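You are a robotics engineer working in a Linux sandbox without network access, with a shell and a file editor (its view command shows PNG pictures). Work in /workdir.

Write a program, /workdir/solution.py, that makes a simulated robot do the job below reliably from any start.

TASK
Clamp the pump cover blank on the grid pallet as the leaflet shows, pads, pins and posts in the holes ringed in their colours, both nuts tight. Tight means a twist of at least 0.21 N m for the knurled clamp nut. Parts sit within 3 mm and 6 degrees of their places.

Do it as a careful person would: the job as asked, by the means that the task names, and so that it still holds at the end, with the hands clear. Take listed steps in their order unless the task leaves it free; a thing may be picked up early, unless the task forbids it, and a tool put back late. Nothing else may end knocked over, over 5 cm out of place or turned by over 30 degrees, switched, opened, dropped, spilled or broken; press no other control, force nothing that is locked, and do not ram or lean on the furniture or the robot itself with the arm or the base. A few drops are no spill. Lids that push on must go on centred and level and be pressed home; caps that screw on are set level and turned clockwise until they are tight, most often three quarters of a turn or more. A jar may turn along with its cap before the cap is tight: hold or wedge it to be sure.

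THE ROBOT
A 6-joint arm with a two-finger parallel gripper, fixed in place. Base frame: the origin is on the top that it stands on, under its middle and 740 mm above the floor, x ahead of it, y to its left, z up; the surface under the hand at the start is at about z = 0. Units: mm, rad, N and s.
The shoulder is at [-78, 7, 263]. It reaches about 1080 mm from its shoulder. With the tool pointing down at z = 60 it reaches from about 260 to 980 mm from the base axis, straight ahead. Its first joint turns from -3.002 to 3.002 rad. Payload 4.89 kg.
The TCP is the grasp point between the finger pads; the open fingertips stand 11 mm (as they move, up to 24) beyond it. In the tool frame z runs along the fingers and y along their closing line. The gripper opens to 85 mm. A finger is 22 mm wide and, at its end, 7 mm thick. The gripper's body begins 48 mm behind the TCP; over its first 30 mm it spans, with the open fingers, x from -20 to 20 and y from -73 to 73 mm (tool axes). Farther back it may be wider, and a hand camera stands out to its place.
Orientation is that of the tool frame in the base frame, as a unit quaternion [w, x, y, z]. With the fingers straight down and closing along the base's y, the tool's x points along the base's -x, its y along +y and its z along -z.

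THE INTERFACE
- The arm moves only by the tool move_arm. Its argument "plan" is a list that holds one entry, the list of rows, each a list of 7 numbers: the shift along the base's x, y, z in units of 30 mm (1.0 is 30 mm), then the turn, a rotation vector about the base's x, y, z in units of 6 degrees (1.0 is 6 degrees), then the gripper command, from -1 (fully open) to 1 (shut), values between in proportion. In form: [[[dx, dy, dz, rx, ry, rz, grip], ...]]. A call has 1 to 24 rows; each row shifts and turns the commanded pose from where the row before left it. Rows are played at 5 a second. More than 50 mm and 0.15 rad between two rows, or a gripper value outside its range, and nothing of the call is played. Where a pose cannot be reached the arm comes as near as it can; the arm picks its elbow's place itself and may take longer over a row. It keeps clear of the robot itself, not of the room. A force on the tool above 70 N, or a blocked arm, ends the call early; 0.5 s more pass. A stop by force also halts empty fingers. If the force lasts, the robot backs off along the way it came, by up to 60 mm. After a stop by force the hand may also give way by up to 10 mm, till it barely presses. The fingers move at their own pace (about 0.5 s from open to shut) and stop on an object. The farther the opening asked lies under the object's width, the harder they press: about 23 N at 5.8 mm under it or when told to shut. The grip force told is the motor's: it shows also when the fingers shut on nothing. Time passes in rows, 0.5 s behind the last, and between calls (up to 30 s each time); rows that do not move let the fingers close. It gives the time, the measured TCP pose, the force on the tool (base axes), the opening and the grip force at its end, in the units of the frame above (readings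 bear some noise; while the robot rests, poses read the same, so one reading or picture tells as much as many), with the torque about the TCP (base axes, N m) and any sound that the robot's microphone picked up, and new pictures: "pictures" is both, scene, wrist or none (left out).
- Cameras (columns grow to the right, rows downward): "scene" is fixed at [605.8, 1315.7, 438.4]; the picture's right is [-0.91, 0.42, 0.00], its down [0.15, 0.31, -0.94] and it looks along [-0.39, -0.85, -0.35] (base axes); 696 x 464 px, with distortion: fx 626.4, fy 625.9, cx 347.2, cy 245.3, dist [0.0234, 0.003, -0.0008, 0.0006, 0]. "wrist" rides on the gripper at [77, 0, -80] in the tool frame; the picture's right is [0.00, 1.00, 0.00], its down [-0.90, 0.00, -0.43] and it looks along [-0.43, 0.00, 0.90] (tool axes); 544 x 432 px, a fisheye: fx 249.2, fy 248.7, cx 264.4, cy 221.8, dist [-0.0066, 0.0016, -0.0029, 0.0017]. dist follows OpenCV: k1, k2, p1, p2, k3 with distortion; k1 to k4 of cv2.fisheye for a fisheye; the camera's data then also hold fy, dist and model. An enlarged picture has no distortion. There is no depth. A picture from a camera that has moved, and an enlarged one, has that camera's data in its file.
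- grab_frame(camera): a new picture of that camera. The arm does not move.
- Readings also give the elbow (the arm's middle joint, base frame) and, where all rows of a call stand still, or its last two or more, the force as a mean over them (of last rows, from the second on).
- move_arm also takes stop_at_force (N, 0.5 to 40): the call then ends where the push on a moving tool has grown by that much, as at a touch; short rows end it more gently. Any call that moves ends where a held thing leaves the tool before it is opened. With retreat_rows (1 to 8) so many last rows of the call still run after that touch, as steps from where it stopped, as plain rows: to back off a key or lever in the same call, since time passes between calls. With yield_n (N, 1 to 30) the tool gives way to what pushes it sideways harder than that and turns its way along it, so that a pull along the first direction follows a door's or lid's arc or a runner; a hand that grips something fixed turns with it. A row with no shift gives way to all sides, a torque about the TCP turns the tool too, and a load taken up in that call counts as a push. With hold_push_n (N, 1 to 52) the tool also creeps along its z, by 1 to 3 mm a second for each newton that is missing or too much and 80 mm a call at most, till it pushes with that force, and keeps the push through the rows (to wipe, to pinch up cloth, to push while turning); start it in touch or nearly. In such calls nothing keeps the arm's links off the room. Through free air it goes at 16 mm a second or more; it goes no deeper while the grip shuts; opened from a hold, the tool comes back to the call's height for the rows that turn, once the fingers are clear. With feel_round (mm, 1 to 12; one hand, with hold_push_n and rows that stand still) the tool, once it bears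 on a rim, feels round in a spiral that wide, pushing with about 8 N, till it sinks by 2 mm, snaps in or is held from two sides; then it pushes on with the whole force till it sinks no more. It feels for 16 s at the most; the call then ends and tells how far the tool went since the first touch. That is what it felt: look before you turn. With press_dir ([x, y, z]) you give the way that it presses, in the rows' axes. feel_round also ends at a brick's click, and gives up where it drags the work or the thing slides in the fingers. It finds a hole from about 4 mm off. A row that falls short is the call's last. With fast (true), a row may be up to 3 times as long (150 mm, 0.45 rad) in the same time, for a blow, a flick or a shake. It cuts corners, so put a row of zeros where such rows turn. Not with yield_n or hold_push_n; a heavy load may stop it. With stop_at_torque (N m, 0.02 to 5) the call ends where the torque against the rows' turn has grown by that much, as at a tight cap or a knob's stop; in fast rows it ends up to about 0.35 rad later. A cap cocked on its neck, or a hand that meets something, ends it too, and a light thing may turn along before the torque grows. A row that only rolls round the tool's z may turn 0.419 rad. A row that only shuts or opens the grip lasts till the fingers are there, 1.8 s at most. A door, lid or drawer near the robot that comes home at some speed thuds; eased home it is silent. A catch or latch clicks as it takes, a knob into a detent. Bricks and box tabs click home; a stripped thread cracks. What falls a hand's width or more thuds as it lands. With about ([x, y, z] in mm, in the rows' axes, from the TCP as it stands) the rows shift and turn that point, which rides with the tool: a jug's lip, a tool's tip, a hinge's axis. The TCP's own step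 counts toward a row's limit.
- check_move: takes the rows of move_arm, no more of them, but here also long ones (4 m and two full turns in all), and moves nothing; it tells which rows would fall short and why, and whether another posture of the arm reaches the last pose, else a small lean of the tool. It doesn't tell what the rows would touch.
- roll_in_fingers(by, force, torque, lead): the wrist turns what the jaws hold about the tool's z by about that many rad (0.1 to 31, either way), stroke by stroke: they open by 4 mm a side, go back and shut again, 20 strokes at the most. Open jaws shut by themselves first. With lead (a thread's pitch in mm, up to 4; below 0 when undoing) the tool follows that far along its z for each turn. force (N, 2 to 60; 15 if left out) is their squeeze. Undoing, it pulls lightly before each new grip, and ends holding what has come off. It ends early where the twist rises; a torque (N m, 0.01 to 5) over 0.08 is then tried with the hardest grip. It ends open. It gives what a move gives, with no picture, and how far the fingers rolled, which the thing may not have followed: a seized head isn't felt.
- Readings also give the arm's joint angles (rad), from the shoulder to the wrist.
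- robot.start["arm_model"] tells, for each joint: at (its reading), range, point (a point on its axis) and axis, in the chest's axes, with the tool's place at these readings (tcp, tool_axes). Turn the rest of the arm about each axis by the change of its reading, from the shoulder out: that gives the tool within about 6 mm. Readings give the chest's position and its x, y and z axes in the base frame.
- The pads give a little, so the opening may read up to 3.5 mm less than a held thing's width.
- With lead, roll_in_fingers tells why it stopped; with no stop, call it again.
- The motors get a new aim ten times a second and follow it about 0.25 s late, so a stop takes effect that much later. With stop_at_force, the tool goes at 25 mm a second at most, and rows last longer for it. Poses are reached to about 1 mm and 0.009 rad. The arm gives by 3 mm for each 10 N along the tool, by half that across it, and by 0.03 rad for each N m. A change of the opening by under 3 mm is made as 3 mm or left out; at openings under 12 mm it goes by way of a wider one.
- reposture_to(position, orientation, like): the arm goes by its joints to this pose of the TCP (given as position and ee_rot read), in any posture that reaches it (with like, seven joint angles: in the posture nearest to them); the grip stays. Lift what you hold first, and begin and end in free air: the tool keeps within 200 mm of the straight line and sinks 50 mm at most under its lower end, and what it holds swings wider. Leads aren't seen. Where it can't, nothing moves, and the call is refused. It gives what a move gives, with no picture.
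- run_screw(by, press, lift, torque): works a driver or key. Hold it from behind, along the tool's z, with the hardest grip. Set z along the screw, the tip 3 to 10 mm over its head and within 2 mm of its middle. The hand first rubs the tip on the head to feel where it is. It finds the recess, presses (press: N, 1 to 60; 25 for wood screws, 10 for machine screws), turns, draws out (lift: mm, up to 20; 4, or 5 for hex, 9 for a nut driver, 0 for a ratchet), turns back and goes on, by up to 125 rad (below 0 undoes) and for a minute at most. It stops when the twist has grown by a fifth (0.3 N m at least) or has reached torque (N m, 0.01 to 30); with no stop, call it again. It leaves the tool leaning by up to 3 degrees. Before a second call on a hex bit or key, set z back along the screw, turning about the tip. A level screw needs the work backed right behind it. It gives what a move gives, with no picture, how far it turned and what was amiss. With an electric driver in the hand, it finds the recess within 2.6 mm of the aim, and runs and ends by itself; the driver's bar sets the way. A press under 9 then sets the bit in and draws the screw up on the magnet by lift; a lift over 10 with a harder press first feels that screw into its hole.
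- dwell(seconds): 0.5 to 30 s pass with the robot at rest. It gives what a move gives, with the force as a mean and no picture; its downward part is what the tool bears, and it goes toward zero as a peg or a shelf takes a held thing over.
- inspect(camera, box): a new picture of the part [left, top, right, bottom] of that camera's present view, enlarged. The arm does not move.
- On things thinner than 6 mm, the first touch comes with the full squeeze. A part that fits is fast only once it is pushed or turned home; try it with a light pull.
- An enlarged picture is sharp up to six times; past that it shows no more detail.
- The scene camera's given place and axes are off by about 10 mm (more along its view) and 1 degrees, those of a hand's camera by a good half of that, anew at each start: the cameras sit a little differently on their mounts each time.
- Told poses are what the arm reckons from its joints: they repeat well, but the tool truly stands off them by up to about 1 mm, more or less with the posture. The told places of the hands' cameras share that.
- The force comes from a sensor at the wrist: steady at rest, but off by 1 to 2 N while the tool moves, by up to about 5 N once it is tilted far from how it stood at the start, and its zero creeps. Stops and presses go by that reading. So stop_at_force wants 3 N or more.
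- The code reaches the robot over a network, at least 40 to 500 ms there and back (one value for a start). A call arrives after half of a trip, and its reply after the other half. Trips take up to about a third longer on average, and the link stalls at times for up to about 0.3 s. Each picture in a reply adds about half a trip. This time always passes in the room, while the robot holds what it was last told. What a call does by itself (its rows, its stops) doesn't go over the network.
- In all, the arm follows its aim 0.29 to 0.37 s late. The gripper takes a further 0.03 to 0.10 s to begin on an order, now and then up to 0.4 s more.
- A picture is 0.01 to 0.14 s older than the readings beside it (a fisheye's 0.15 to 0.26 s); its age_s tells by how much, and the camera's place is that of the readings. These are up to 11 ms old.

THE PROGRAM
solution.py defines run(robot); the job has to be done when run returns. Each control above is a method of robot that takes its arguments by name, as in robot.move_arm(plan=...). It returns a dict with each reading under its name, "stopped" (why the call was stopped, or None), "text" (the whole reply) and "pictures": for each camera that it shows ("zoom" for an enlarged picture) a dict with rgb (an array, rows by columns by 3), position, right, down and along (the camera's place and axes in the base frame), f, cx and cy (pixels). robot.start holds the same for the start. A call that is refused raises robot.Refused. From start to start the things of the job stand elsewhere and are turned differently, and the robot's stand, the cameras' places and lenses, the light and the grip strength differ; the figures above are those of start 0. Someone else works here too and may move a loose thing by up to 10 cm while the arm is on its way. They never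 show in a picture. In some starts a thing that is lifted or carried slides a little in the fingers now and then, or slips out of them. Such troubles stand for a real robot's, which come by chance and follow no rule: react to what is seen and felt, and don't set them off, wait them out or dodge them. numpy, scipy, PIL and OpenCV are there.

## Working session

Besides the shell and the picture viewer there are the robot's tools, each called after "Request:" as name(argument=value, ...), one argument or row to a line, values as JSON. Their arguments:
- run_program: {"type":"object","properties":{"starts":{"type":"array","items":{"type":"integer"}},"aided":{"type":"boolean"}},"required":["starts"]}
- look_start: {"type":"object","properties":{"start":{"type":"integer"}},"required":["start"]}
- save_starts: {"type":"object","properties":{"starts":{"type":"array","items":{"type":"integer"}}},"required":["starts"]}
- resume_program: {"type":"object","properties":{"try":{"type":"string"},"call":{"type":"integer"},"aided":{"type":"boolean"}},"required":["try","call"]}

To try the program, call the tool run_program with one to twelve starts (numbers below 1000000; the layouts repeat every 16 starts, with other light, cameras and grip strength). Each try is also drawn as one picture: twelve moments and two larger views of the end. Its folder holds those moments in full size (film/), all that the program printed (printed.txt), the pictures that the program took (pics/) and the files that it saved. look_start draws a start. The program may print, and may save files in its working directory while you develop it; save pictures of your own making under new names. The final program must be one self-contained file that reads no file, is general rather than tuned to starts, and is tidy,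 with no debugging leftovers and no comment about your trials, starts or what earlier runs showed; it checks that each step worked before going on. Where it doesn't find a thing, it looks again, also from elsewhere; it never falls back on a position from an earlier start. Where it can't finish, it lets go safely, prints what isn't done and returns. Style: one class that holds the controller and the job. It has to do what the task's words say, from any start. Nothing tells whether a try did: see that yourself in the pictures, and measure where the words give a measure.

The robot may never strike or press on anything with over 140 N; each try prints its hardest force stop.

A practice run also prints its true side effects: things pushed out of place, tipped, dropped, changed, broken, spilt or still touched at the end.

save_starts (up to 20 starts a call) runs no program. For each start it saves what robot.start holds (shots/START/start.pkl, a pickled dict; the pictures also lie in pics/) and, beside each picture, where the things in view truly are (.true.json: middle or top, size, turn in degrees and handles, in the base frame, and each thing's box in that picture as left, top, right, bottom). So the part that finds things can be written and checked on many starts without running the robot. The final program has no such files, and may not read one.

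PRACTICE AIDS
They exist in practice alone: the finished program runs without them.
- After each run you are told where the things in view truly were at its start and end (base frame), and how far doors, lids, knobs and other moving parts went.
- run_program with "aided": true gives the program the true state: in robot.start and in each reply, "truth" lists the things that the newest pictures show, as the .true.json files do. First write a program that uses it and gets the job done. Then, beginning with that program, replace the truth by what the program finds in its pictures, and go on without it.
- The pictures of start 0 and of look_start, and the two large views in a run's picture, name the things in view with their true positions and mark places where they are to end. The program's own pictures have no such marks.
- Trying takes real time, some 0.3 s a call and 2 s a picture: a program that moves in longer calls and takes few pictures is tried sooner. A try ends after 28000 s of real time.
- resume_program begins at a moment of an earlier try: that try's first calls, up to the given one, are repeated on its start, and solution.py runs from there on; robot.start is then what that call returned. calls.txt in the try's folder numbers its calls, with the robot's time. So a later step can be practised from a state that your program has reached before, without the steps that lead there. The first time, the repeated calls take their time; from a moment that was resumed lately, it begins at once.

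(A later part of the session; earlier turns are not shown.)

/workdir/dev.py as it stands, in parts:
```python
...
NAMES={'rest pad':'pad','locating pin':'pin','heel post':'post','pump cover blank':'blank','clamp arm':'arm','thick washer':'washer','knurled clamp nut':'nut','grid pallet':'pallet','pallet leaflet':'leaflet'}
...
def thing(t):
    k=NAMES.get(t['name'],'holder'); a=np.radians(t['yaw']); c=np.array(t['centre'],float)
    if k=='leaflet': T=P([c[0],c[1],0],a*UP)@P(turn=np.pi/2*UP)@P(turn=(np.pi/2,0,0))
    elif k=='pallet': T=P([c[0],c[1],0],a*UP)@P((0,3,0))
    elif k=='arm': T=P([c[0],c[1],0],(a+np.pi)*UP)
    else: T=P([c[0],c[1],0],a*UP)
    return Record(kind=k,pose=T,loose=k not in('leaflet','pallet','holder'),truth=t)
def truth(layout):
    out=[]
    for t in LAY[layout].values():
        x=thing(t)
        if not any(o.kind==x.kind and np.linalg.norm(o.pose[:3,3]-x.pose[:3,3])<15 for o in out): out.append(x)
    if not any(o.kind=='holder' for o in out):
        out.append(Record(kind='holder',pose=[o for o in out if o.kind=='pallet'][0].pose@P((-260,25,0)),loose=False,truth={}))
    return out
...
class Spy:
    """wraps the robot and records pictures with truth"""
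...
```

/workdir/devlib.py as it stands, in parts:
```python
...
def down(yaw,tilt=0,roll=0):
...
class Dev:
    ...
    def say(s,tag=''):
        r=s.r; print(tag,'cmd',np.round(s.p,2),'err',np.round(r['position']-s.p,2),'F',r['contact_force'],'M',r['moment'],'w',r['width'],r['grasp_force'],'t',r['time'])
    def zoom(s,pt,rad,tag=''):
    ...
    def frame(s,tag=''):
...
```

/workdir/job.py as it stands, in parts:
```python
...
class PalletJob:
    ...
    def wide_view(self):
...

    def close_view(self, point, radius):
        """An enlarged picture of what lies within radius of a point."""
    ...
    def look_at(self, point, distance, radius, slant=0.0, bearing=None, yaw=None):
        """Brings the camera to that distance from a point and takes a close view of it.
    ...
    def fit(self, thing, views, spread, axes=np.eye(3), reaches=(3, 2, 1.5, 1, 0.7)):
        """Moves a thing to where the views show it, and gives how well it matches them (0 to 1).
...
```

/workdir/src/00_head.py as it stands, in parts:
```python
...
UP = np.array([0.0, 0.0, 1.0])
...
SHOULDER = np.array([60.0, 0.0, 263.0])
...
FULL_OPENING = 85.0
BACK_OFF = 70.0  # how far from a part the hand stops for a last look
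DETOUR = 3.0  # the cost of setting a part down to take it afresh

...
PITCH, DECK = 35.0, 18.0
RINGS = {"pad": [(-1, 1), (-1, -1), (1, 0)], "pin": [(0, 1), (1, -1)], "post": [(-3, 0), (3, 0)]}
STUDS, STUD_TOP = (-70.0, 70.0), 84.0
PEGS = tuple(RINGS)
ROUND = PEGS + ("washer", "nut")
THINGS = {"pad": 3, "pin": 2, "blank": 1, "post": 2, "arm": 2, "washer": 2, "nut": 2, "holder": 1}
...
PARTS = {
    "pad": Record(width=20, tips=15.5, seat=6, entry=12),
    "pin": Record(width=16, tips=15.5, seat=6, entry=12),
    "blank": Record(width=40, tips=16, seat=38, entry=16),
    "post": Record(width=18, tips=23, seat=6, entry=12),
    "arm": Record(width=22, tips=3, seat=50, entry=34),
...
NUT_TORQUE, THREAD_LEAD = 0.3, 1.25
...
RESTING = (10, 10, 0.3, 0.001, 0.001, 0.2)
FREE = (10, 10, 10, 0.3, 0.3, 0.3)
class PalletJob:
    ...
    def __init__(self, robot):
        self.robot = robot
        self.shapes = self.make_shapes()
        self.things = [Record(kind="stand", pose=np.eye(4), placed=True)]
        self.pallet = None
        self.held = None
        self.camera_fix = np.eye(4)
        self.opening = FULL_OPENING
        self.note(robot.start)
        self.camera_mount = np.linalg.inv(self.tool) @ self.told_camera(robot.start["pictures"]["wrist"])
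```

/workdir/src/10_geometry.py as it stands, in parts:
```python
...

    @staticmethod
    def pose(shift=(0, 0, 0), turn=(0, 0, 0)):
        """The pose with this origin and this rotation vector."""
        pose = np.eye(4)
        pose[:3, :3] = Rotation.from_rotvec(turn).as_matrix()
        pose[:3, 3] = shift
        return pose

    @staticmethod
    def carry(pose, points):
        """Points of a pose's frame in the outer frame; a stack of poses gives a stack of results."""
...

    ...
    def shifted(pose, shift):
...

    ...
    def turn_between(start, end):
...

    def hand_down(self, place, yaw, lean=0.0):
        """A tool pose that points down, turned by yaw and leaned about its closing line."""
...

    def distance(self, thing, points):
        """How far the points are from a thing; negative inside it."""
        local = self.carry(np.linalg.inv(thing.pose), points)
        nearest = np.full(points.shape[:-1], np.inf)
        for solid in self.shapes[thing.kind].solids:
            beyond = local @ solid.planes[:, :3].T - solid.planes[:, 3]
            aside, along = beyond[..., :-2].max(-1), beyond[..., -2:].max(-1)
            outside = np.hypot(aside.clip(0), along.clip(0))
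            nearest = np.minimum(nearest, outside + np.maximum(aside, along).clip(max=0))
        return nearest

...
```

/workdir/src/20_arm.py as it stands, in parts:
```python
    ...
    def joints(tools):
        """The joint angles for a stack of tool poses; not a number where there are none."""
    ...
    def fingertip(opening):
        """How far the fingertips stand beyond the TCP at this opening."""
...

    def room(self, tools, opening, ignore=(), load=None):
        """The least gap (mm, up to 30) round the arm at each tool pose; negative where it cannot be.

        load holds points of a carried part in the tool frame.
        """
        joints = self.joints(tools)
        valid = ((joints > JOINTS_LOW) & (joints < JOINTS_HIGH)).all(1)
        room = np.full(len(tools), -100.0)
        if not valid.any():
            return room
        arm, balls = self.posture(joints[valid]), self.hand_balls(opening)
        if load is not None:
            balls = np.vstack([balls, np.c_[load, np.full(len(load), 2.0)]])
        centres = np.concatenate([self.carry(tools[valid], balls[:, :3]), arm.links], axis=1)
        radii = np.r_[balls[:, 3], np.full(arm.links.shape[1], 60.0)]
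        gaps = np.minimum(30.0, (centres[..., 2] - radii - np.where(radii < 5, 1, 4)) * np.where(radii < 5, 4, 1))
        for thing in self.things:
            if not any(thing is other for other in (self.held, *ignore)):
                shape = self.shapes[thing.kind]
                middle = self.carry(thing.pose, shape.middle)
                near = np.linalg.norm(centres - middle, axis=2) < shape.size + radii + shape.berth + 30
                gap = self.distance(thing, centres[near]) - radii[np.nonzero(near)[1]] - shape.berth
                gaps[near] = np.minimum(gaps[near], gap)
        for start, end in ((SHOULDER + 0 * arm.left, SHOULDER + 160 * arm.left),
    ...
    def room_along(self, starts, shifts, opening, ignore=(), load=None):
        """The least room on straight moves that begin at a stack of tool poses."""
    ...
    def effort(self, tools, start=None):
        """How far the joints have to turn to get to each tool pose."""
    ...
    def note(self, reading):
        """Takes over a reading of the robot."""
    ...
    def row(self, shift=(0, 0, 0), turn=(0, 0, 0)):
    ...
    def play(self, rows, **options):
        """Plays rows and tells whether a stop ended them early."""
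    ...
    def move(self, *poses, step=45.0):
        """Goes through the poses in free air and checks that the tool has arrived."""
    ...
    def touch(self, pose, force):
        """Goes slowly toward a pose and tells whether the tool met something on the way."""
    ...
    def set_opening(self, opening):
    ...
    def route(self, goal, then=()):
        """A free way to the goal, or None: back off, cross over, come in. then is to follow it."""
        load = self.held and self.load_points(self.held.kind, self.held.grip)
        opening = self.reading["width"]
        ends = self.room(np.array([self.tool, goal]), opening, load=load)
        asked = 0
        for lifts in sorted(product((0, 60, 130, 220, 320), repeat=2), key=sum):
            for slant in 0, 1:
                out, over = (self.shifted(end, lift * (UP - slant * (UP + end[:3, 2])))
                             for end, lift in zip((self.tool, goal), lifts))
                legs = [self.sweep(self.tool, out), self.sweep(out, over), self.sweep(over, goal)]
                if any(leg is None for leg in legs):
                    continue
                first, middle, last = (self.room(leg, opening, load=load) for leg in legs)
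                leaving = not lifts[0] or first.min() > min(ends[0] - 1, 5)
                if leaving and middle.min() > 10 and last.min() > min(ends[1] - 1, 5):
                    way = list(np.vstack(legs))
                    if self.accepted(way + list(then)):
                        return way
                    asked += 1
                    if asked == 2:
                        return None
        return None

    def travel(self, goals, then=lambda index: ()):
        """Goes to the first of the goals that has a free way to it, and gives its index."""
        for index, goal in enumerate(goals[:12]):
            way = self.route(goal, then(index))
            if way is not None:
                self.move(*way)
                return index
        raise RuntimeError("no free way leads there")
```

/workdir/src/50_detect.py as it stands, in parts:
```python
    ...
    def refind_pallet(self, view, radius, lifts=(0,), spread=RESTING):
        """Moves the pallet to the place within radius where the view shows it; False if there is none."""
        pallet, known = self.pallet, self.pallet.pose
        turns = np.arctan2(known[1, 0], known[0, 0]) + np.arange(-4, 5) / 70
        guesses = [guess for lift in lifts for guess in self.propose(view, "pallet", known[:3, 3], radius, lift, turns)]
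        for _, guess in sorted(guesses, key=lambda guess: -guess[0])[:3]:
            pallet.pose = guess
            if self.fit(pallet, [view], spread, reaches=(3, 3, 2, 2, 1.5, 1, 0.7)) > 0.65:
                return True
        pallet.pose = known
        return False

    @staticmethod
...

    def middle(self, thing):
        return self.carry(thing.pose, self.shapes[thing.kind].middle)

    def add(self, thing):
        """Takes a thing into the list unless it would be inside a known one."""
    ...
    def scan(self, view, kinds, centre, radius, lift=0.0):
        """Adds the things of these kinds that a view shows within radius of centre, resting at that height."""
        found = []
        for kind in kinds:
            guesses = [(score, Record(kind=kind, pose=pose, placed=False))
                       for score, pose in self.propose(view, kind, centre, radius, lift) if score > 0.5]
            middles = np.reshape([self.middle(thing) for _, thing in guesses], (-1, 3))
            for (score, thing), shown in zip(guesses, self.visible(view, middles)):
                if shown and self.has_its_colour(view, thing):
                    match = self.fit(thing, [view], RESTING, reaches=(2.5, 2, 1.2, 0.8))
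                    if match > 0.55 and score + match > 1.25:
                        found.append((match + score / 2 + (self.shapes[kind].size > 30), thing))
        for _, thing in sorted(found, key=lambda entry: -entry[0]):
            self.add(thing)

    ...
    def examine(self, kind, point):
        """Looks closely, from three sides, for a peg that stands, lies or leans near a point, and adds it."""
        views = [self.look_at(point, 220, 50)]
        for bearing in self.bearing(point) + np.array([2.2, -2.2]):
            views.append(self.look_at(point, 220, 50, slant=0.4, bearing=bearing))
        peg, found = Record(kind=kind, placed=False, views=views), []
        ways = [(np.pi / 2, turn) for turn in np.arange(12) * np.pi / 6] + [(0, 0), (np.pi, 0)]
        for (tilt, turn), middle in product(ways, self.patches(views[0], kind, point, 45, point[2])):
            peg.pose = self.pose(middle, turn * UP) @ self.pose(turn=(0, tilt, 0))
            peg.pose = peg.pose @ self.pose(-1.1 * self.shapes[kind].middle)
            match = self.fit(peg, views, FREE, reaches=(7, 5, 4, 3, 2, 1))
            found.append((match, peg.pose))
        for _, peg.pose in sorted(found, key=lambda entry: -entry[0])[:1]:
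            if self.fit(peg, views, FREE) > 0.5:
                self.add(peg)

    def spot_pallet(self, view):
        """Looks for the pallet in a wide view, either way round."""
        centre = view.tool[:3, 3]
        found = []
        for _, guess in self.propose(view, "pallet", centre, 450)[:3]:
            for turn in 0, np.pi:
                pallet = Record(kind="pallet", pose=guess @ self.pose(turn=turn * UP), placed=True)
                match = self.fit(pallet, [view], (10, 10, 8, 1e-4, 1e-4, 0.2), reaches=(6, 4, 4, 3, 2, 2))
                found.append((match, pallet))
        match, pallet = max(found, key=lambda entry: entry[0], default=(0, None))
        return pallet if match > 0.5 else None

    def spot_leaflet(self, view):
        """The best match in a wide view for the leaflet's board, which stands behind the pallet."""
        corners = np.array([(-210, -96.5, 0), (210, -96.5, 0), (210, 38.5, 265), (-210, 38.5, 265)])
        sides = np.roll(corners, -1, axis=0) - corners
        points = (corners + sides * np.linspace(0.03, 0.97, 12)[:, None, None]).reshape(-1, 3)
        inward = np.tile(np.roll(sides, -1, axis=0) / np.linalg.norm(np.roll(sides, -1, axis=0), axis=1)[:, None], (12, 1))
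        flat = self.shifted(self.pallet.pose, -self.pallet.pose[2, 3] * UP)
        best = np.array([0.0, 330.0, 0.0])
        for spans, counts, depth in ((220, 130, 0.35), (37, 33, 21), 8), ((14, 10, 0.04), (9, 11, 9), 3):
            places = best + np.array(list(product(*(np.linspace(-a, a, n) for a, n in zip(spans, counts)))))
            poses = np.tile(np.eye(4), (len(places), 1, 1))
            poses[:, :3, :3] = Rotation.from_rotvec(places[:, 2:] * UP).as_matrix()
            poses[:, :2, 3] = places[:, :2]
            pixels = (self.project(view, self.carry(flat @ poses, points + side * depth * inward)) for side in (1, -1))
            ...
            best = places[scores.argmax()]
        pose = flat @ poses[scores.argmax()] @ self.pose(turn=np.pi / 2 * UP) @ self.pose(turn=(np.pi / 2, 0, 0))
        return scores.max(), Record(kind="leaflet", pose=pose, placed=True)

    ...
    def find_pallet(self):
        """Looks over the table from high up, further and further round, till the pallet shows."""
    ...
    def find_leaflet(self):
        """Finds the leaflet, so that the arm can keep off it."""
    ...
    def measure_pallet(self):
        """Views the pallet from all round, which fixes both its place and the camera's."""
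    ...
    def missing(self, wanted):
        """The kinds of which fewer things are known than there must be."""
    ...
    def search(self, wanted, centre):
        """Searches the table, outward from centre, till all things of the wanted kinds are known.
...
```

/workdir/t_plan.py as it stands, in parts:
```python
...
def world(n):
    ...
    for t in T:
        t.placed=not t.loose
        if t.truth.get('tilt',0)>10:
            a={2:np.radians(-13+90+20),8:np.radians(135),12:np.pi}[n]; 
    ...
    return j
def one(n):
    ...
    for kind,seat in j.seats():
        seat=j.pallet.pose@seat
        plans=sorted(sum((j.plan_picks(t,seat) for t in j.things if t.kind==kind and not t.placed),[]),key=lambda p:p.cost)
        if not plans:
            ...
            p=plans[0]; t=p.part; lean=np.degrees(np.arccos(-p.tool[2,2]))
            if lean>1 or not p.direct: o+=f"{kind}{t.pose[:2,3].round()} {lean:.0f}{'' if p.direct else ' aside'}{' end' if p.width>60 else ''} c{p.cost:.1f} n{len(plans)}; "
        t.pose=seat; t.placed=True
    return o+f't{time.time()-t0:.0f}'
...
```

View /workdir/t.png

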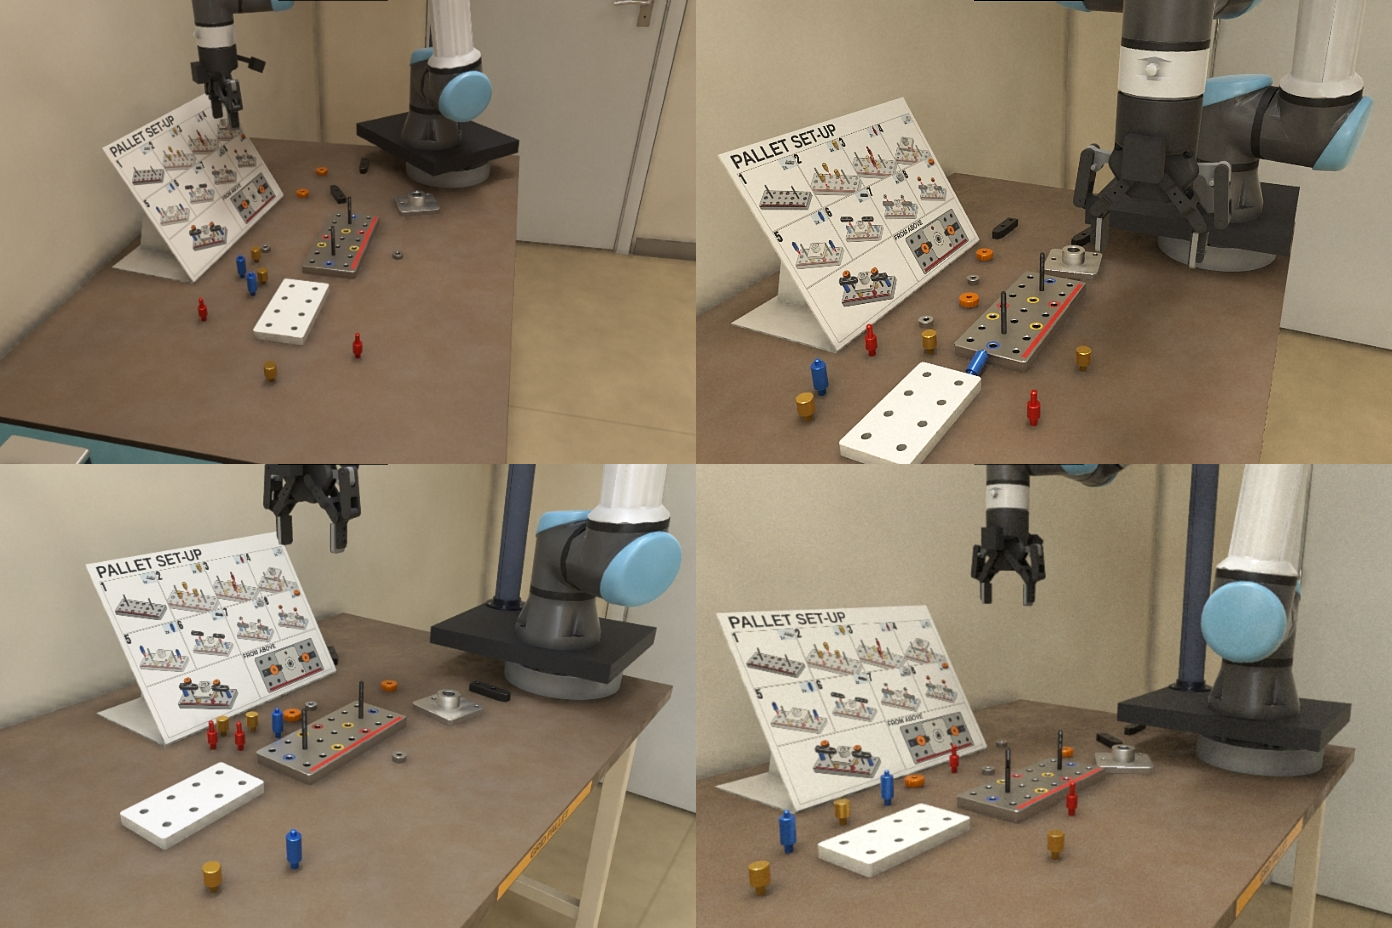

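```bash
cd /workdir && python3 - <<'EOF'
import re
def sub(f,a,b,n=1):
    s=open(f).read(); assert s.count(a)>=1,(f,a); 
    if n==1: assert s.count(a)==1,(f,a,s.count(a))
    open(f,'w').write(s.replace(a,b))
sub('src/00_head.py','''        self.things = [Record(kind="stand", pose=np.eye(4), placed=True)]
        self.pallet = None
        self.held = None
''','''        self.things = [self.thing("stand", np.eye(4))]
        self.pallet = None
        self.held = None
        self.lost_at = None
''')
sub('src/00_head.py','''DETOUR = 3.0 ''','''FLOOR = 45.0  # what lies on the table is crossed at least this high, known or not
HOVER = 100.0  # how high a part's foot is when it comes over the pallet
DETOUR = 3.0 ''')
sub('src/10_geometry.py','''    def distance(self, thing, points):''','''    @staticmethod
    def thing(kind, pose, views=()):
        """A thing in the room. views fix its pose where it does not simply rest; seat is set once it is home."""
        return Record(kind=kind, pose=pose, views=list(views), seat=None)

    def middle(self, thing):
        return self.carry(thing.pose, self.shapes[thing.kind].middle)

    def distance(self, thing, points):''')
sub('src/50_detect.py','''    def middle(self, thing):
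        return self.carry(thing.pose, self.shapes[thing.kind].middle)

''','')
sub('src/50_detect.py','Record(kind=kind, pose=pose, placed=False)','self.thing(kind, pose)')
sub('src/50_detect.py','Record(kind=kind, placed=False, views=views)','self.thing(kind, None, views)')
sub('src/50_detect.py','Record(kind="pallet", pose=guess @ self.pose(turn=turn * UP), placed=True)','self.thing("pallet", guess @ self.pose(turn=turn * UP))')
sub('src/50_detect.py','Record(kind="leaflet", pose=pose, placed=True)','self.thing("leaflet", pose)')
sub('src/50_detect.py','''            pallet.pose = guess
            if self.fit(pallet, [view], spread, reaches=(3, 3, 2, 2, 1.5, 1, 0.7)) > 0.65:
                return True
        pallet.pose = known
        return False
''','''            self.put_pallet(guess)
            if self.fit(pallet, [view], spread, reaches=(3, 3, 2, 2, 1.5, 1, 0.7)) > 0.65:
                self.put_pallet(pallet.pose)
                return True
        self.put_pallet(known)
        return False

    def put_pallet(self, pose):
        """Notes the pallet's pose; the parts that are home go with it."""
        self.pallet.pose = pose
        for thing in self.things:
            if thing.seat is not None:
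                thing.pose = pose @ thing.seat
''')
sub('src/20_arm.py','def room(self, tools, opening, ignore=(), load=None):','def room(self, tools, opening, ignore=(), load=None, floor=0.0):')
sub('src/20_arm.py','''        gaps = np.minimum(30.0, (centres[..., 2] - radii - np.where(radii < 5, 1, 4)) * np.where(radii < 5, 4, 1))''',
'''        heights = centres[..., 2] - radii - floor
        gaps = np.minimum(30.0, np.where(radii < 5, 4 * heights, heights) - 4)''')
sub('src/20_arm.py','''            for slant in 0, 1:''','''            for slant in 0, 1, 2:''')
sub('src/20_arm.py','''                first, middle, last = (self.room(leg, opening, load=load) for leg in legs)
                leaving = not lifts[0] or first.min() > min(ends[0] - 1, 5)
                if leaving and middle.min() > 10 and last.min() > min(ends[1] - 1, 5):''',
'''                first, middle, last = (self.room(leg, opening, load=load, floor=floor).min()
                                       for leg, floor in zip(legs, (0, FLOOR, 0)))
                if first > min(ends[0] - 1, 5) and middle > 10 and last > np.clip(ends[1] - 1, 0, 5):''')
sub('src/20_arm.py','goals[:12]','goals[:24]')
EOF
cat > src/60_handle.py <<'EOF'

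    # ------------------------------------------------------------------ choosing grips

    def grips(self, kind):
        """The ways to take a part, by style: tool poses in its frame, by turn about its axis.

        A skewed grip comes at the part out of true, and turns it into line as the fingers shut.
        """
        part = PARTS[kind]
        styles = [(0.0, 0.0, part.width, 0.0, 0.0)]
        if kind == "arm":
            styles = [(0.0, skew, part.width, along, 4 * abs(skew) + 0.3 * (along != -8))
                      for skew in (0, 0.3, -0.3, 0.6, -0.6) for along in (-8, -22, 10)]
            styles.append((np.pi / 2, 0.0, 80, 0, 3))
        turns = np.arange(2) * np.pi if kind == "arm" else np.arange(24) * np.pi / 12
        leans = [0.0] + [side * lean for lean in (0.1, 0.2, 0.35, 0.5, 0.65, 0.8, 0.95) for side in (1, -1)]
        grips = []
        for (across, skew, width, along, cost), lean in product(styles, leans):
            opening = min((width + 28 * abs(np.sin(skew))) / np.cos(skew) + 12, FULL_OPENING)
            overhang = np.clip((2.5 if part.tips < 10 else 6) / (np.tan(abs(lean)) + 1e-6), 4, 11)
            for corner in [overhang] + [8.0, 11.0] * (kind in PEGS and abs(lean) > 0.6):
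                fingers = self.pose((11 if lean > 0 else -11, 0, -self.fingertip(width)))
                tool = self.hand_down((corner if lean > 0 else -corner, 0, part.tips), 0, lean) @ fingers
                tools, holds = (np.array([self.pose((along, 0, 0), (turn + across + aside) * UP) @ tool
                                          for turn in turns]) for aside in (skew, 0))
                grips.append(Record(tools=tools, holds=holds, width=width, opening=opening, skew=skew,
                                    cost=cost + 0.6 * (lean < 0) + 0.1 * (corner - overhang)))
        return grips

    def rate(self, tools, opening, ignore, rise, back_off=0.0):
        """What it costs to work at each tool pose, with room to rise and to back off; infinite if there is none."""
        free = self.room(tools, opening, ignore) > 0
        for shifts in np.tile(rise * UP, (len(tools), 1)), -back_off * tools[:, :3, 2]:
            if free.any():
                free[free] = self.room_along(tools[free], shifts[free], opening, ignore) > 0
        costs = np.full(len(tools), np.inf)
        if free.any():
            tools = tools[free]
            tilt = np.arccos((-tools[:, 2, 2]).clip(-1, 1))
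            cramp = 10 - self.room(self.shifted(tools, 10 * UP), opening, ignore).clip(max=10)
            costs[free] = 3 * tilt + 3 * tilt ** 2 + 0.02 * cramp ** 2 + 0.05 * self.effort(tools)
        return costs

    def plan_picks(self, part, seat):
        """The ways to pick a part up, each with its cost and whether it can go straight on to its seat."""
        plans = []
        for grip in self.grips(part.kind):
            picking = self.rate(part.pose @ grip.tools, grip.opening, [part], 15, BACK_OFF)
            if np.isinf(picking).all():
                continue
            placing = self.rate(self.pallet.pose @ seat @ grip.holds, grip.width + 8, [part], HOVER - seat[2, 3])
            lean = np.arccos(min(-grip.tools[0, 2, 2], 1))
            if part.kind in ROUND:
                placing[:] = placing.min()
            if grip.skew or (part.kind == "nut" and lean > 0.01):
                placing[:] = np.inf
            detour = DETOUR + 3 * lean
            costs = grip.cost + picking + np.minimum(placing, detour)
            plans += [Record(part=part, grip=grip, tool=grip.tools[i], hold=grip.holds[i], cost=costs[i],
                             direct=placing[i] < detour) for i in np.argsort(costs)[:3] if costs[i] < np.inf]
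        return plans

    # ------------------------------------------------------------------ handling parts

    def forget(self, part):
        """Strikes a part from the list, and notes where to begin the search for it."""
        self.things = [thing for thing in self.things if thing is not part]
        self.lost_at = self.middle(part) * (1, 1, 0)

    def look_again(self, part):
        """Fits a part anew in a close view, whichever way round it lies."""
        known, fits = part.pose, []
        view = self.close_view(self.middle(part), self.shapes[part.kind].size + 15)
        for turn in np.linspace(0, 2 * np.pi, {"blank": 4, "arm": 2}.get(part.kind, 1), endpoint=False):
            part.pose = known @ self.pose(turn=turn * UP)
            self.fit(part, [view] + part.views, FREE if part.views else RESTING)
            fits.append((self.match(part, [view]), part.pose))
        match, part.pose = max(fits, key=lambda entry: entry[0])
        if match < 0.45:
            self.forget(part)
            raise RuntimeError(f"the {part.kind} is no longer where it was")

    def holding(self):
        """Whether the fingers stand as far apart as the held part is wide."""
        return self.held is not None and -4 < self.reading["width"] - self.held.width < 2

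    def pick(self, kind, seat):
        """Picks up the handiest loose part of a kind, and tells whether it can go straight to its seat."""
        loose = [thing for thing in self.things if thing.kind == kind and thing.seat is None]
        plans = sorted((plan for part in loose for plan in self.plan_picks(part, seat)), key=lambda plan: plan.cost)
        if not plans:
            raise RuntimeError(f"there is no {kind} that the fingers can get at")
        tools = np.array([plan.part.pose @ plan.tool for plan in plans])
        self.set_opening(plans[0].grip.opening)
        chosen = self.travel(tools @ self.pose(-BACK_OFF * UP), lambda index: [tools[index]])
        plan, part = plans[chosen], plans[chosen].part
        self.set_opening(plan.grip.opening)
        self.look_again(part)
        tool = part.pose @ plan.tool
        if np.linalg.norm(tool[:3, 3] - tools[chosen, :3, 3]) > 5 \
                or np.linalg.norm(self.turn_between(tool, tools[chosen])) > 0.15:
            raise RuntimeError(f"the {kind} lies otherwise than it seemed")
        self.line_up(tool @ self.pose(-45 * UP), 0.8)
        if self.touch(tool, 10):
            self.forget(part)
            raise RuntimeError(f"the fingers met something on the way to the {kind}")
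        off = (np.linalg.inv(self.tool) @ tool)[:3, 3] * (1, 0, 1)
        self.held, part.grip, part.width = part, self.pose(off) @ np.linalg.inv(plan.hold), plan.grip.width
        self.set_opening(0)
        if not self.holding():
            raise RuntimeError(f"the fingers did not get the {kind}")
        self.move(self.shifted(self.tool, 12 * UP))
        return plan.direct

    def check_grip(self):
        """Looks at how the part sits in the fingers, for it may have slid."""
        part = self.held
        view = self.close_view(self.middle(part), self.shapes[part.kind].size + 10)
        closing = self.tool[:3, 1]
        axes = np.c_[np.cross(closing, UP), closing, UP]
        match = self.fit(part, [view], (0.5, 0.2, 3, 0.003, 0.05, 0.003), axes)
        if not self.holding():
            raise RuntimeError(f"the {part.kind} has left the fingers")
        if match > 0.45:
            part.grip = np.linalg.inv(self.tool) @ part.pose

    def check_pallet(self):
        """Looks at where the pallet is now, from further off if it has been moved."""
        if self.refind_pallet(self.wide_view(), 12):
            return
        for slant in 0, 0.4:
            if self.refind_pallet(self.look_at(self.carry(self.pallet.pose, DECK * UP), 380, 240, slant), 130):
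                return
        raise RuntimeError("the pallet is not to be seen")

    def line_up(self, goal, tolerance=0.4):
        """Comes down on a pose, afresh where the tool lands too far aside of it."""
        for _ in range(4):
            self.move(self.shifted(goal, 8 * UP), goal, step=15)
            if np.linalg.norm(self.tool[:2, 3] - goal[:2, 3]) < tolerance:
                return

    def bring_over(self, places, rise):
        """Carries the held part to above the best of these poses, and gives that pose."""
        part = self.held
        tools = places @ np.linalg.inv(part.grip)
        costs = self.rate(tools, part.width + 8, [part], rise)
        if part.kind == "nut":
            costs[~(abs(self.joints(tools)[:, 5] + 1) < 1.3)] = np.inf
        order = np.argsort(costs)[:np.isfinite(costs).sum()]
        return places[order[self.travel(self.shifted(tools[order], rise * UP), lambda index: [tools[order[index]]])]]

    def let_go(self, rise):
        """Opens the fingers a little and draws them off upward."""
        part, self.held = self.held, None
        self.set_opening(part.width + 8)
        self.move(self.shifted(self.tool, 20 * UP), step=10)
        self.move(self.shifted(self.tool, (rise - 20) * UP))

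    def set_aside(self):
        """Stands the held part on a free spot of the table, where the hand can take it from above."""
        part = self.held
        spots = self.carry(self.pallet.pose, np.array(list(product(range(-300, 301, 20), range(-130, 201, 20), [8]))))
        gaps = np.min([self.distance(thing, spots) for thing in self.things if thing is not part], axis=0)
        reach = np.linalg.norm((spots - SHOULDER)[:, :2], axis=1)
        gaps -= self.shapes[part.kind].size
        merit = gaps.clip(max=45) - (abs(reach - 520) - 130).clip(0) - 0.03 * np.linalg.norm(spots - self.middle(part), axis=1)
        spots = spots[[i for i in np.argsort(-merit)[:12] if gaps[i] > 5]] * (1, 1, 0)
        places = np.array([self.pose(spot, turn * UP) for spot in spots for turn in np.arange(12) * np.pi / 6])
        place = self.bring_over(places.reshape(-1, 4, 4), 70)
        self.check_grip()
        tool = place @ np.linalg.inv(part.grip)
        self.move(self.shifted(tool, 20 * UP))
        self.touch(self.shifted(tool, -6 * UP), 6)
        self.let_go(70)
        part.pose, part.views = place, []

    def lower_onto(self, seat):
        """Lowers the held part into its seat till it bears; a nut ends on the top of its stud."""
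        part, entry = self.held, PARTS[self.held.kind].entry
        turns = np.arange(24 if part.kind in ROUND else 1) * np.pi / 12
        seats = np.array([seat @ self.pose(turn=turn * UP) for turn in turns])
        for attempt in range(5):
            place = self.bring_over(self.pallet.pose @ seats, HOVER - seat[2, 3])
            turned = np.linalg.inv(self.pallet.pose) @ place
            self.check_grip()
            self.check_pallet()
            goal = self.pallet.pose @ turned @ np.linalg.inv(part.grip)
            if np.linalg.norm(self.middle(part)[:2] - self.carry(self.pallet.pose @ turned, 0 * UP)[:2]) > 12:
                continue
            self.line_up(self.shifted(goal, (entry + 4) * UP))
            self.touch(self.shifted(goal, -3 * UP), 8)
            allowed = entry - 0.3 if part.kind == "nut" else 2.2
            if attempt and self.tool[2, 3] - goal[2, 3] > allowed:
                self.play([self.row()] * 5, hold_push_n=9, feel_round=3, press_dir=[0, 0, -1])
            if not self.holding():
                raise RuntimeError(f"the {part.kind} has left the fingers")
            if self.tool[2, 3] - goal[2, 3] < allowed:
                return turned
            self.move(self.shifted(self.tool, (HOVER - part.pose[2, 3]) * UP), step=15)
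        raise RuntimeError(f"the {part.kind} does not go home")

    def tighten(self):
        """Turns the nut between the fingers till the twist is reached."""
        for _ in range(4):
            reading = self.note(self.robot.roll_in_fingers(by=20, force=20, torque=NUT_TORQUE, lead=THREAD_LEAD))
            self.opening = reading["width"]
            if "rose to the torque" in reading["text"]:
                return
        raise RuntimeError("the nut does not get tight")

    def screw_on(self):
        """Starts the held nut on its thread under a light push, then runs it down."""
        self.play([self.row()] * 5, hold_push_n=4)
        self.play([self.row(turn=-0.2 * UP)] * 10, hold_push_n=4)
        self.tighten()

    def is_home(self, part, seat):
        """Whether a close view shows the part in its seat."""
        part.pose = self.pallet.pose @ seat
        view = self.close_view(self.middle(part), self.shapes[part.kind].size + 15)
        return self.fit(part, [view], (0.4, 0.4, 0.3, 0.003, 0.003, 0.01), reaches=(1.5, 1, 0.7)) > 0.5
EOF
cat > src/70_job.py <<'EOF'

    # ------------------------------------------------------------------ the job

    def seats(self):
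        """The leaflet's steps: each part with its pose in the pallet's frame."""
        steps = []
        for kind, part in PARTS.items():
            places = {"blank": [(0, 0, 0)], "arm": [(STUDS[0] - 6, 0, 0), (STUDS[1] + 6, 0, np.pi)]}.get(kind)
            if kind in PEGS:
                places = [(i * PITCH, j * PITCH, 0) for i, j in RINGS[kind]]
            for x, y, turn in places or [(x, 0, 0) for x in STUDS]:
                steps.append((kind, self.pose((x, y, part.seat), turn * UP)))
        return steps

    def survey(self):
        """Finds the pallet, the leaflet and the parts."""
        self.find_pallet()
        self.find_leaflet()
        self.measure_pallet()
        self.search(THINGS, self.pallet.pose[:3, 3])

    def mount(self, kind, seat):
        """Fetches a part and puts it in its seat, by way of the table where the first grip will not do."""
        for _ in range(3):
            if self.pick(kind, seat):
                break
            self.set_aside()
        else:
            raise RuntimeError(f"no grip on the {kind} suits its seat")
        part = self.held
        seat = self.lower_onto(seat)
        if kind == "nut":
            self.screw_on()
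        self.let_go(70)
        if not self.is_home(part, seat):
            self.forget(part)
            raise RuntimeError(f"the {kind} does not show in its seat")
        part.seat = seat

    def recover(self):
        """After a mishap: puts down what is still held, frees the hand, and finds what has gone astray."""
        if self.holding():
            self.set_aside()
        if self.held:
            self.forget(self.held)
            self.held = None
            self.set_opening(self.reading["width"] + 8)
        if self.lost_at is not None:
            self.search(self.missing(PARTS), self.lost_at)
            self.lost_at = None

    def take_step(self, kind, seat):
        """Mounts one part, trying afresh after each mishap."""
        for attempt in range(7):
            try:
                if attempt:
                    self.recover()
                return self.mount(kind, seat)
            except (RuntimeError, self.robot.Refused) as trouble:
                print(f"Trouble with a {kind}: {trouble}.")
        raise RuntimeError(f"a {kind} could not be mounted")

    def run(self):
        steps = self.seats()
        try:
            self.survey()
            while steps:
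                self.take_step(*steps[0])
                steps.pop(0)
            print("The blank is clamped and both nuts are tight.")
        except (RuntimeError, self.robot.Refused) as trouble:
            print(f"Stopped: {trouble}. Not mounted: {', '.join(kind for kind, _ in steps)}.")
EOF
./build.sh && python3 - <<'EOF'
s=open('/workdir/dev.py').read()
s=s.replace("return Record(kind=k,pose=T,loose=k not in('leaflet','pallet','holder'),truth=t)","return Record(kind=k,pose=T,views=[],seat=None,truth=t)").replace("loose=False,truth={}","views=[],seat=None,truth={}")
open('/workdir/dev.py','w').write(s)
s=open('/workdir/t_plan.py').read()
s=s.replace("        t.placed=not t.loose\n","").replace("        seat=j.pallet.pose@seat\n","").replace("not t.placed","t.seat is None").replace("t.pose=seat; t.placed=True","t.pose=j.pallet.pose@seat; t.seat=seat").replace("{' end' if p.width>60 else ''}","{' end' if p.grip.width>60 else ''}{' skew %.1f'%p.grip.skew if p.grip.skew else ''}")
open('/workdir/t_plan.py','w').write(s)
EOF
python3 t_plan.py
```

```text
1166 job.py
0: t27
1: blank[ 197. -204.] 11 c1.7 n31; arm[  74. -269.] 20 aside skew -0.3 c8.5 n50; nut[347. -25.] 6 aside c3.8 n36; t21
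2: blank[270. -90.] 20 c3.2 n27; post[ 760. -299.] 54 c10.3 n2; arm[ 166. -122.] 46 end c12.7 n2; t19
3: arm[ 108. -244.] 6 c2.2 n72; t23
4: blank[197. 128.] 29 c4.7 n21; arm[326. -23.] 20 c3.1 n162; arm[ 174. -140.] 46 aside skew -0.6 c12.3 n8; nut[ 289. -169.] 6 aside c3.8 n36; t18
5: pin[  58. -480.] 6 c0.9 n58; post[ 301. -136.] 6 c0.9 n132; post[  36. -524.] 11 c1.6 n63; t25
6: pad[ 723. -363.] 6 c1.0 n66; blank[ 234. -136.] 20 c3.1 n27; arm[  93. -290.] 6 c1.1 n87; t23
7: blank[ 210. -141.] 20 c3.1 n27; arm[  76. -262.] 20 c3.4 n75; t23
8: pad[577. 320.] 54 c8.9 n27; blank[247. -44.] 20 c3.2 n21; arm[ 196. -173.] 20 aside c5.7 n98; nut[279. 178.] 6 aside c3.8 n36; t21
9: blank[ 251. -115.] 20 c3.1 n27; post[403. 293.] 6 c1.0 n72; arm[ 171. -240.] 11 aside c5.5 n120; t24
10: blank[279. -96.] 11 c1.6 n32; arm[168. -70.] 46 end c12.6 n2; t18
11: blank[ 232. -124.] 20 c3.0 n27; arm[  81. -263.] 20 aside skew 0.3 c7.0 n48; nut[ 133. -269.] 6 aside c4.5 n33; t20
12: blank[ 195. -220.] 11 c1.8 n33; post[ 573. -228.] 54 c7.4 n14; arm[  75. -239.] 54 aside skew -0.6 c14.8 n2; t17
13: blank[ 196. -178.] 20 c3.1 n25; arm[ -52. -277.] 46 aside skew -0.3 c11.1 n15; arm[  83. -263.] 46 aside skew 0.6 c12.5 n5; t16
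14: blank[ 219. -192.] 11 c1.7 n33; arm[   7. -280.] 29 c5.1 n45; t21
15: blank[194. 115.] 29 c4.6 n19; arm[282. -32.] 20 c3.4 n66; nut[ 264. -196.] 6 aside c3.8 n36; t22/workdir/t_plan.py:18: RuntimeWarning: invalid value encountered in arccos
  p=plans[0]; t=p.part; lean=np.degrees(np.arccos(-p.tool[2,2]))
/workdir/t_plan.py:18: RuntimeWarning: invalid value encountered in arccos
  p=plans[0]; t=p.part; lean=np.degrees(np.arccos(-p.tool[2,2]))
```

```bash
cd /workdir && cat > trace.py <<'EOF'
"""dev: traced job"""
from dev import *
import traceback
np.set_printoptions(precision=2,suppress=True,linewidth=200)
class Traced(job.PalletJob):
    def __init__(s,robot):
        s.f=open('trace.txt','w',buffering=1); s.depth=0; s.log=[]; s.t0=time.time()
        super().__init__(Spy(robot))
    def say(s,*a): print(f"[{s.robot.calls:4d} {s.reading['time']:6.0f}s {time.time()-s.t0:4.0f}r]"+'  '*s.depth,*a,file=s.f)
    def err(s,t):
        T=[x for x in (s.robot.truth or []) if NAMES.get(x['name'])==t.kind]
        if not T or t.pose is None: return ''
        m=s.middle(t); x=min(T,key=lambda x:np.linalg.norm(np.array(x['centre'])-m))
        return f"err {m-np.array(x['centre'])} tilt {x.get('tilt')}"
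    def make_view(s,picture):
        v=super().make_view(picture)
        s.log.append(dict(pic=picture,tool=s.tool,opening=s.reading['width'],tag=s.robot.calls,fix=s.camera_fix,truth=s.robot.truth,things=[(t.kind,t.pose,t.seat is not None,t is s.held) for t in s.things]))
        return v
    def fit(s,thing,views,*a,**k):
        b=thing.pose; m=super().fit(thing,views,*a,**k)
        if s.inside in('look_again','check_grip','is_home','check_pallet','examine'):
            s.say(f'fit {thing.kind} pic{len(s.log)-1} m={m:.2f} moved',thing.pose[:3,3]-b[:3,3],np.degrees(s.turn_between(b,thing.pose)),s.err(thing))
        return m
    def touch(s,pose,force):
        r=super().touch(pose,force); s.say('touch',r,'left',s.tool[:3,3]-pose[:3,3],'F',s.reading['contact_force'],'w',s.reading['width'],s.reading['stopped'] or ''); return r
    def line_up(s,goal,*a):
        c=s.robot.calls; super().line_up(goal,*a); s.say('line_up',s.robot.calls-c,s.tool[:3,3]-goal[:3,3])
    def set_opening(s,o):
        super().set_opening(o)
        if o==0: s.say('shut w',s.reading['width'],'lean',np.degrees(np.arccos(min(1,-s.tool[2,2]))).round(),'at',s.tool[:3,3])
    def add(s,t):
        n=len(s.things); super().add(t)
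        if len(s.things)>n: s.say('add',t.kind,s.middle(t),s.err(t))
    def accepted(s,poses):
        r=super().accepted(poses)
        if not r: s.say('refused way to',poses[-1][:3,3])
        return r
    inside=None
    def go(s,f=None):
        try: (f or s.run)()
        except BaseException: traceback.print_exc(file=s.f); raise
        finally:
            s.say('end'); pickle.dump(s.log,open('log.pkl','wb'))
def wrap(name,quiet=False):
    f=getattr(job.PalletJob,name)
    def g(s,*a,**k):
        if not quiet: s.say(name,*[x if isinstance(x,str) else getattr(x,'kind','') for x in a]); s.depth+=1
        old,s.inside=s.inside,name
        try:
            r=f(s,*a,**k)
            if name=='tighten': s.say('z',s.tool[:3,3],s.reading['text'][:0])
            return r
        except Exception as e:
            if not getattr(e,'told',0): s.say('!!',name,repr(e)[:300]); e.told=1
            raise
        finally:
            s.inside=old
            if not quiet: s.depth-=1
    setattr(Traced,name,g)
for n in 'find_pallet find_leaflet measure_pallet search examine mount set_aside recover tighten'.split(): wrap(n)
for n in 'look_again check_grip is_home check_pallet scan pick lower_onto'.split(): wrap(n,True)
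EOF
mv trace.py tracer.py
cat > dev_solution.py <<'EOF'
import sys
sys.path.insert(0,'/workdir')
import tracer
def run(robot):
    tracer.Traced(robot).go()
EOF
cp dev_solution.py solution.py; python3 -c "import tracer"
```

```text
(no output)
```

Request:
run_program(
  starts=[0],
  aided=true,
)

```text
start 0: the program ran to its end; ended at 998 s after 597 calls; force stops 0; side effects: gp arm0 is still touched; picture: runs/014_start0/film.png
truly, at the start (base frame, mm): rest pad middle [331.0, 452.0, 16.0], turned 111.0 degrees; rest pad middle [87.0, 407.0, 16.0], turned 93.0 degrees; rest pad middle [-9.0, 408.0, 16.0], turned -173.0 degrees; locating pin middle [356.0, 253.0, 24.0], turned -84.0 degrees; locating pin middle [265.0, 330.0, 24.0], turned 139.0 degrees; heel post middle [85.0, 491.0, 26.0], turned 0.0 degrees; heel post middle [287.0, 395.0, 26.0], turned 129.0 degrees; pump cover blank middle [278.0, 673.0, 17.0], turned 93.0 degrees; clamp arm middle [206.0, 821.0, 8.0], turned 170.0 degrees; thick washer middle [105.0, 641.0, 5.0], turned 89.0 degrees; clamp arm middle [-69.0, 734.0, 8.0], turned 157.0 degrees; thick washer middle [148.0, 741.0, 5.0], turned 32.0 degrees; knurled clamp nut middle [48.0, 732.0, 7.0], turned -123.0 degrees; knurled clamp nut middle [50.0, 572.0, 7.0], turned 159.0 degrees; pallet leaflet middle [-155.0, 469.0, 133.0], turned 94.0 degrees; grid pallet middle [178.0, 450.0, 42.0], turned 90.0 degrees
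truly, at the end (base frame, mm): rest pad middle [175.0, 485.0, 22.0], turned 38.0 degrees; rest pad middle [210.0, 415.0, 22.0], turned 107.0 degrees; locating pin middle [211.0, 485.0, 30.0], turned 20.0 degrees; locating pin middle [141.0, 450.0, 30.0], turned 156.0 degrees; heel post middle [175.0, 345.0, 32.0], turned -79.0 degrees; heel post middle [175.0, 555.0, 32.0], turned 146.0 degrees; pump cover blank middle [176.0, 451.0, 55.0], turned 90.0 degrees; clamp arm middle [175.0, 497.0, 295.0], turned -90.0 degrees; thick washer middle [105.0, 641.0, 5.0], turned 89.0 degrees; clamp arm middle [-69.0, 734.0, 8.0], turned 157.0 degrees; thick washer middle [148.0, 741.0, 5.0], turned 32.0 degrees; knurled clamp nut middle [48.0, 732.0, 7.0], turned -123.0 degrees; knurled clamp nut middle [50.0, 572.0, 7.0], turned 159.0 degrees; grid pallet middle [178.0, 450.0, 42.0], turned 90.0 degrees; pallet leaflet middle [-155.0, 469.0, 133.0], turned 94.0 degrees; pin holder middle [150.0, 190.0, 9.0], turned 90.0 degrees
Trouble with a arm: the arm does not go home.
Trouble with a arm: the arm does not go home.
Trouble with a arm: the arm does not go home.
Trouble with a arm: the arm does not go home.
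Trouble with a arm: the arm does not go home.
Trouble with a arm: the arm does not go home.
Trouble with a arm: the arm does not go home.
Stopped: a arm could not be mounted. Not mounted: arm, arm, washer, washer, nut, nut.
```

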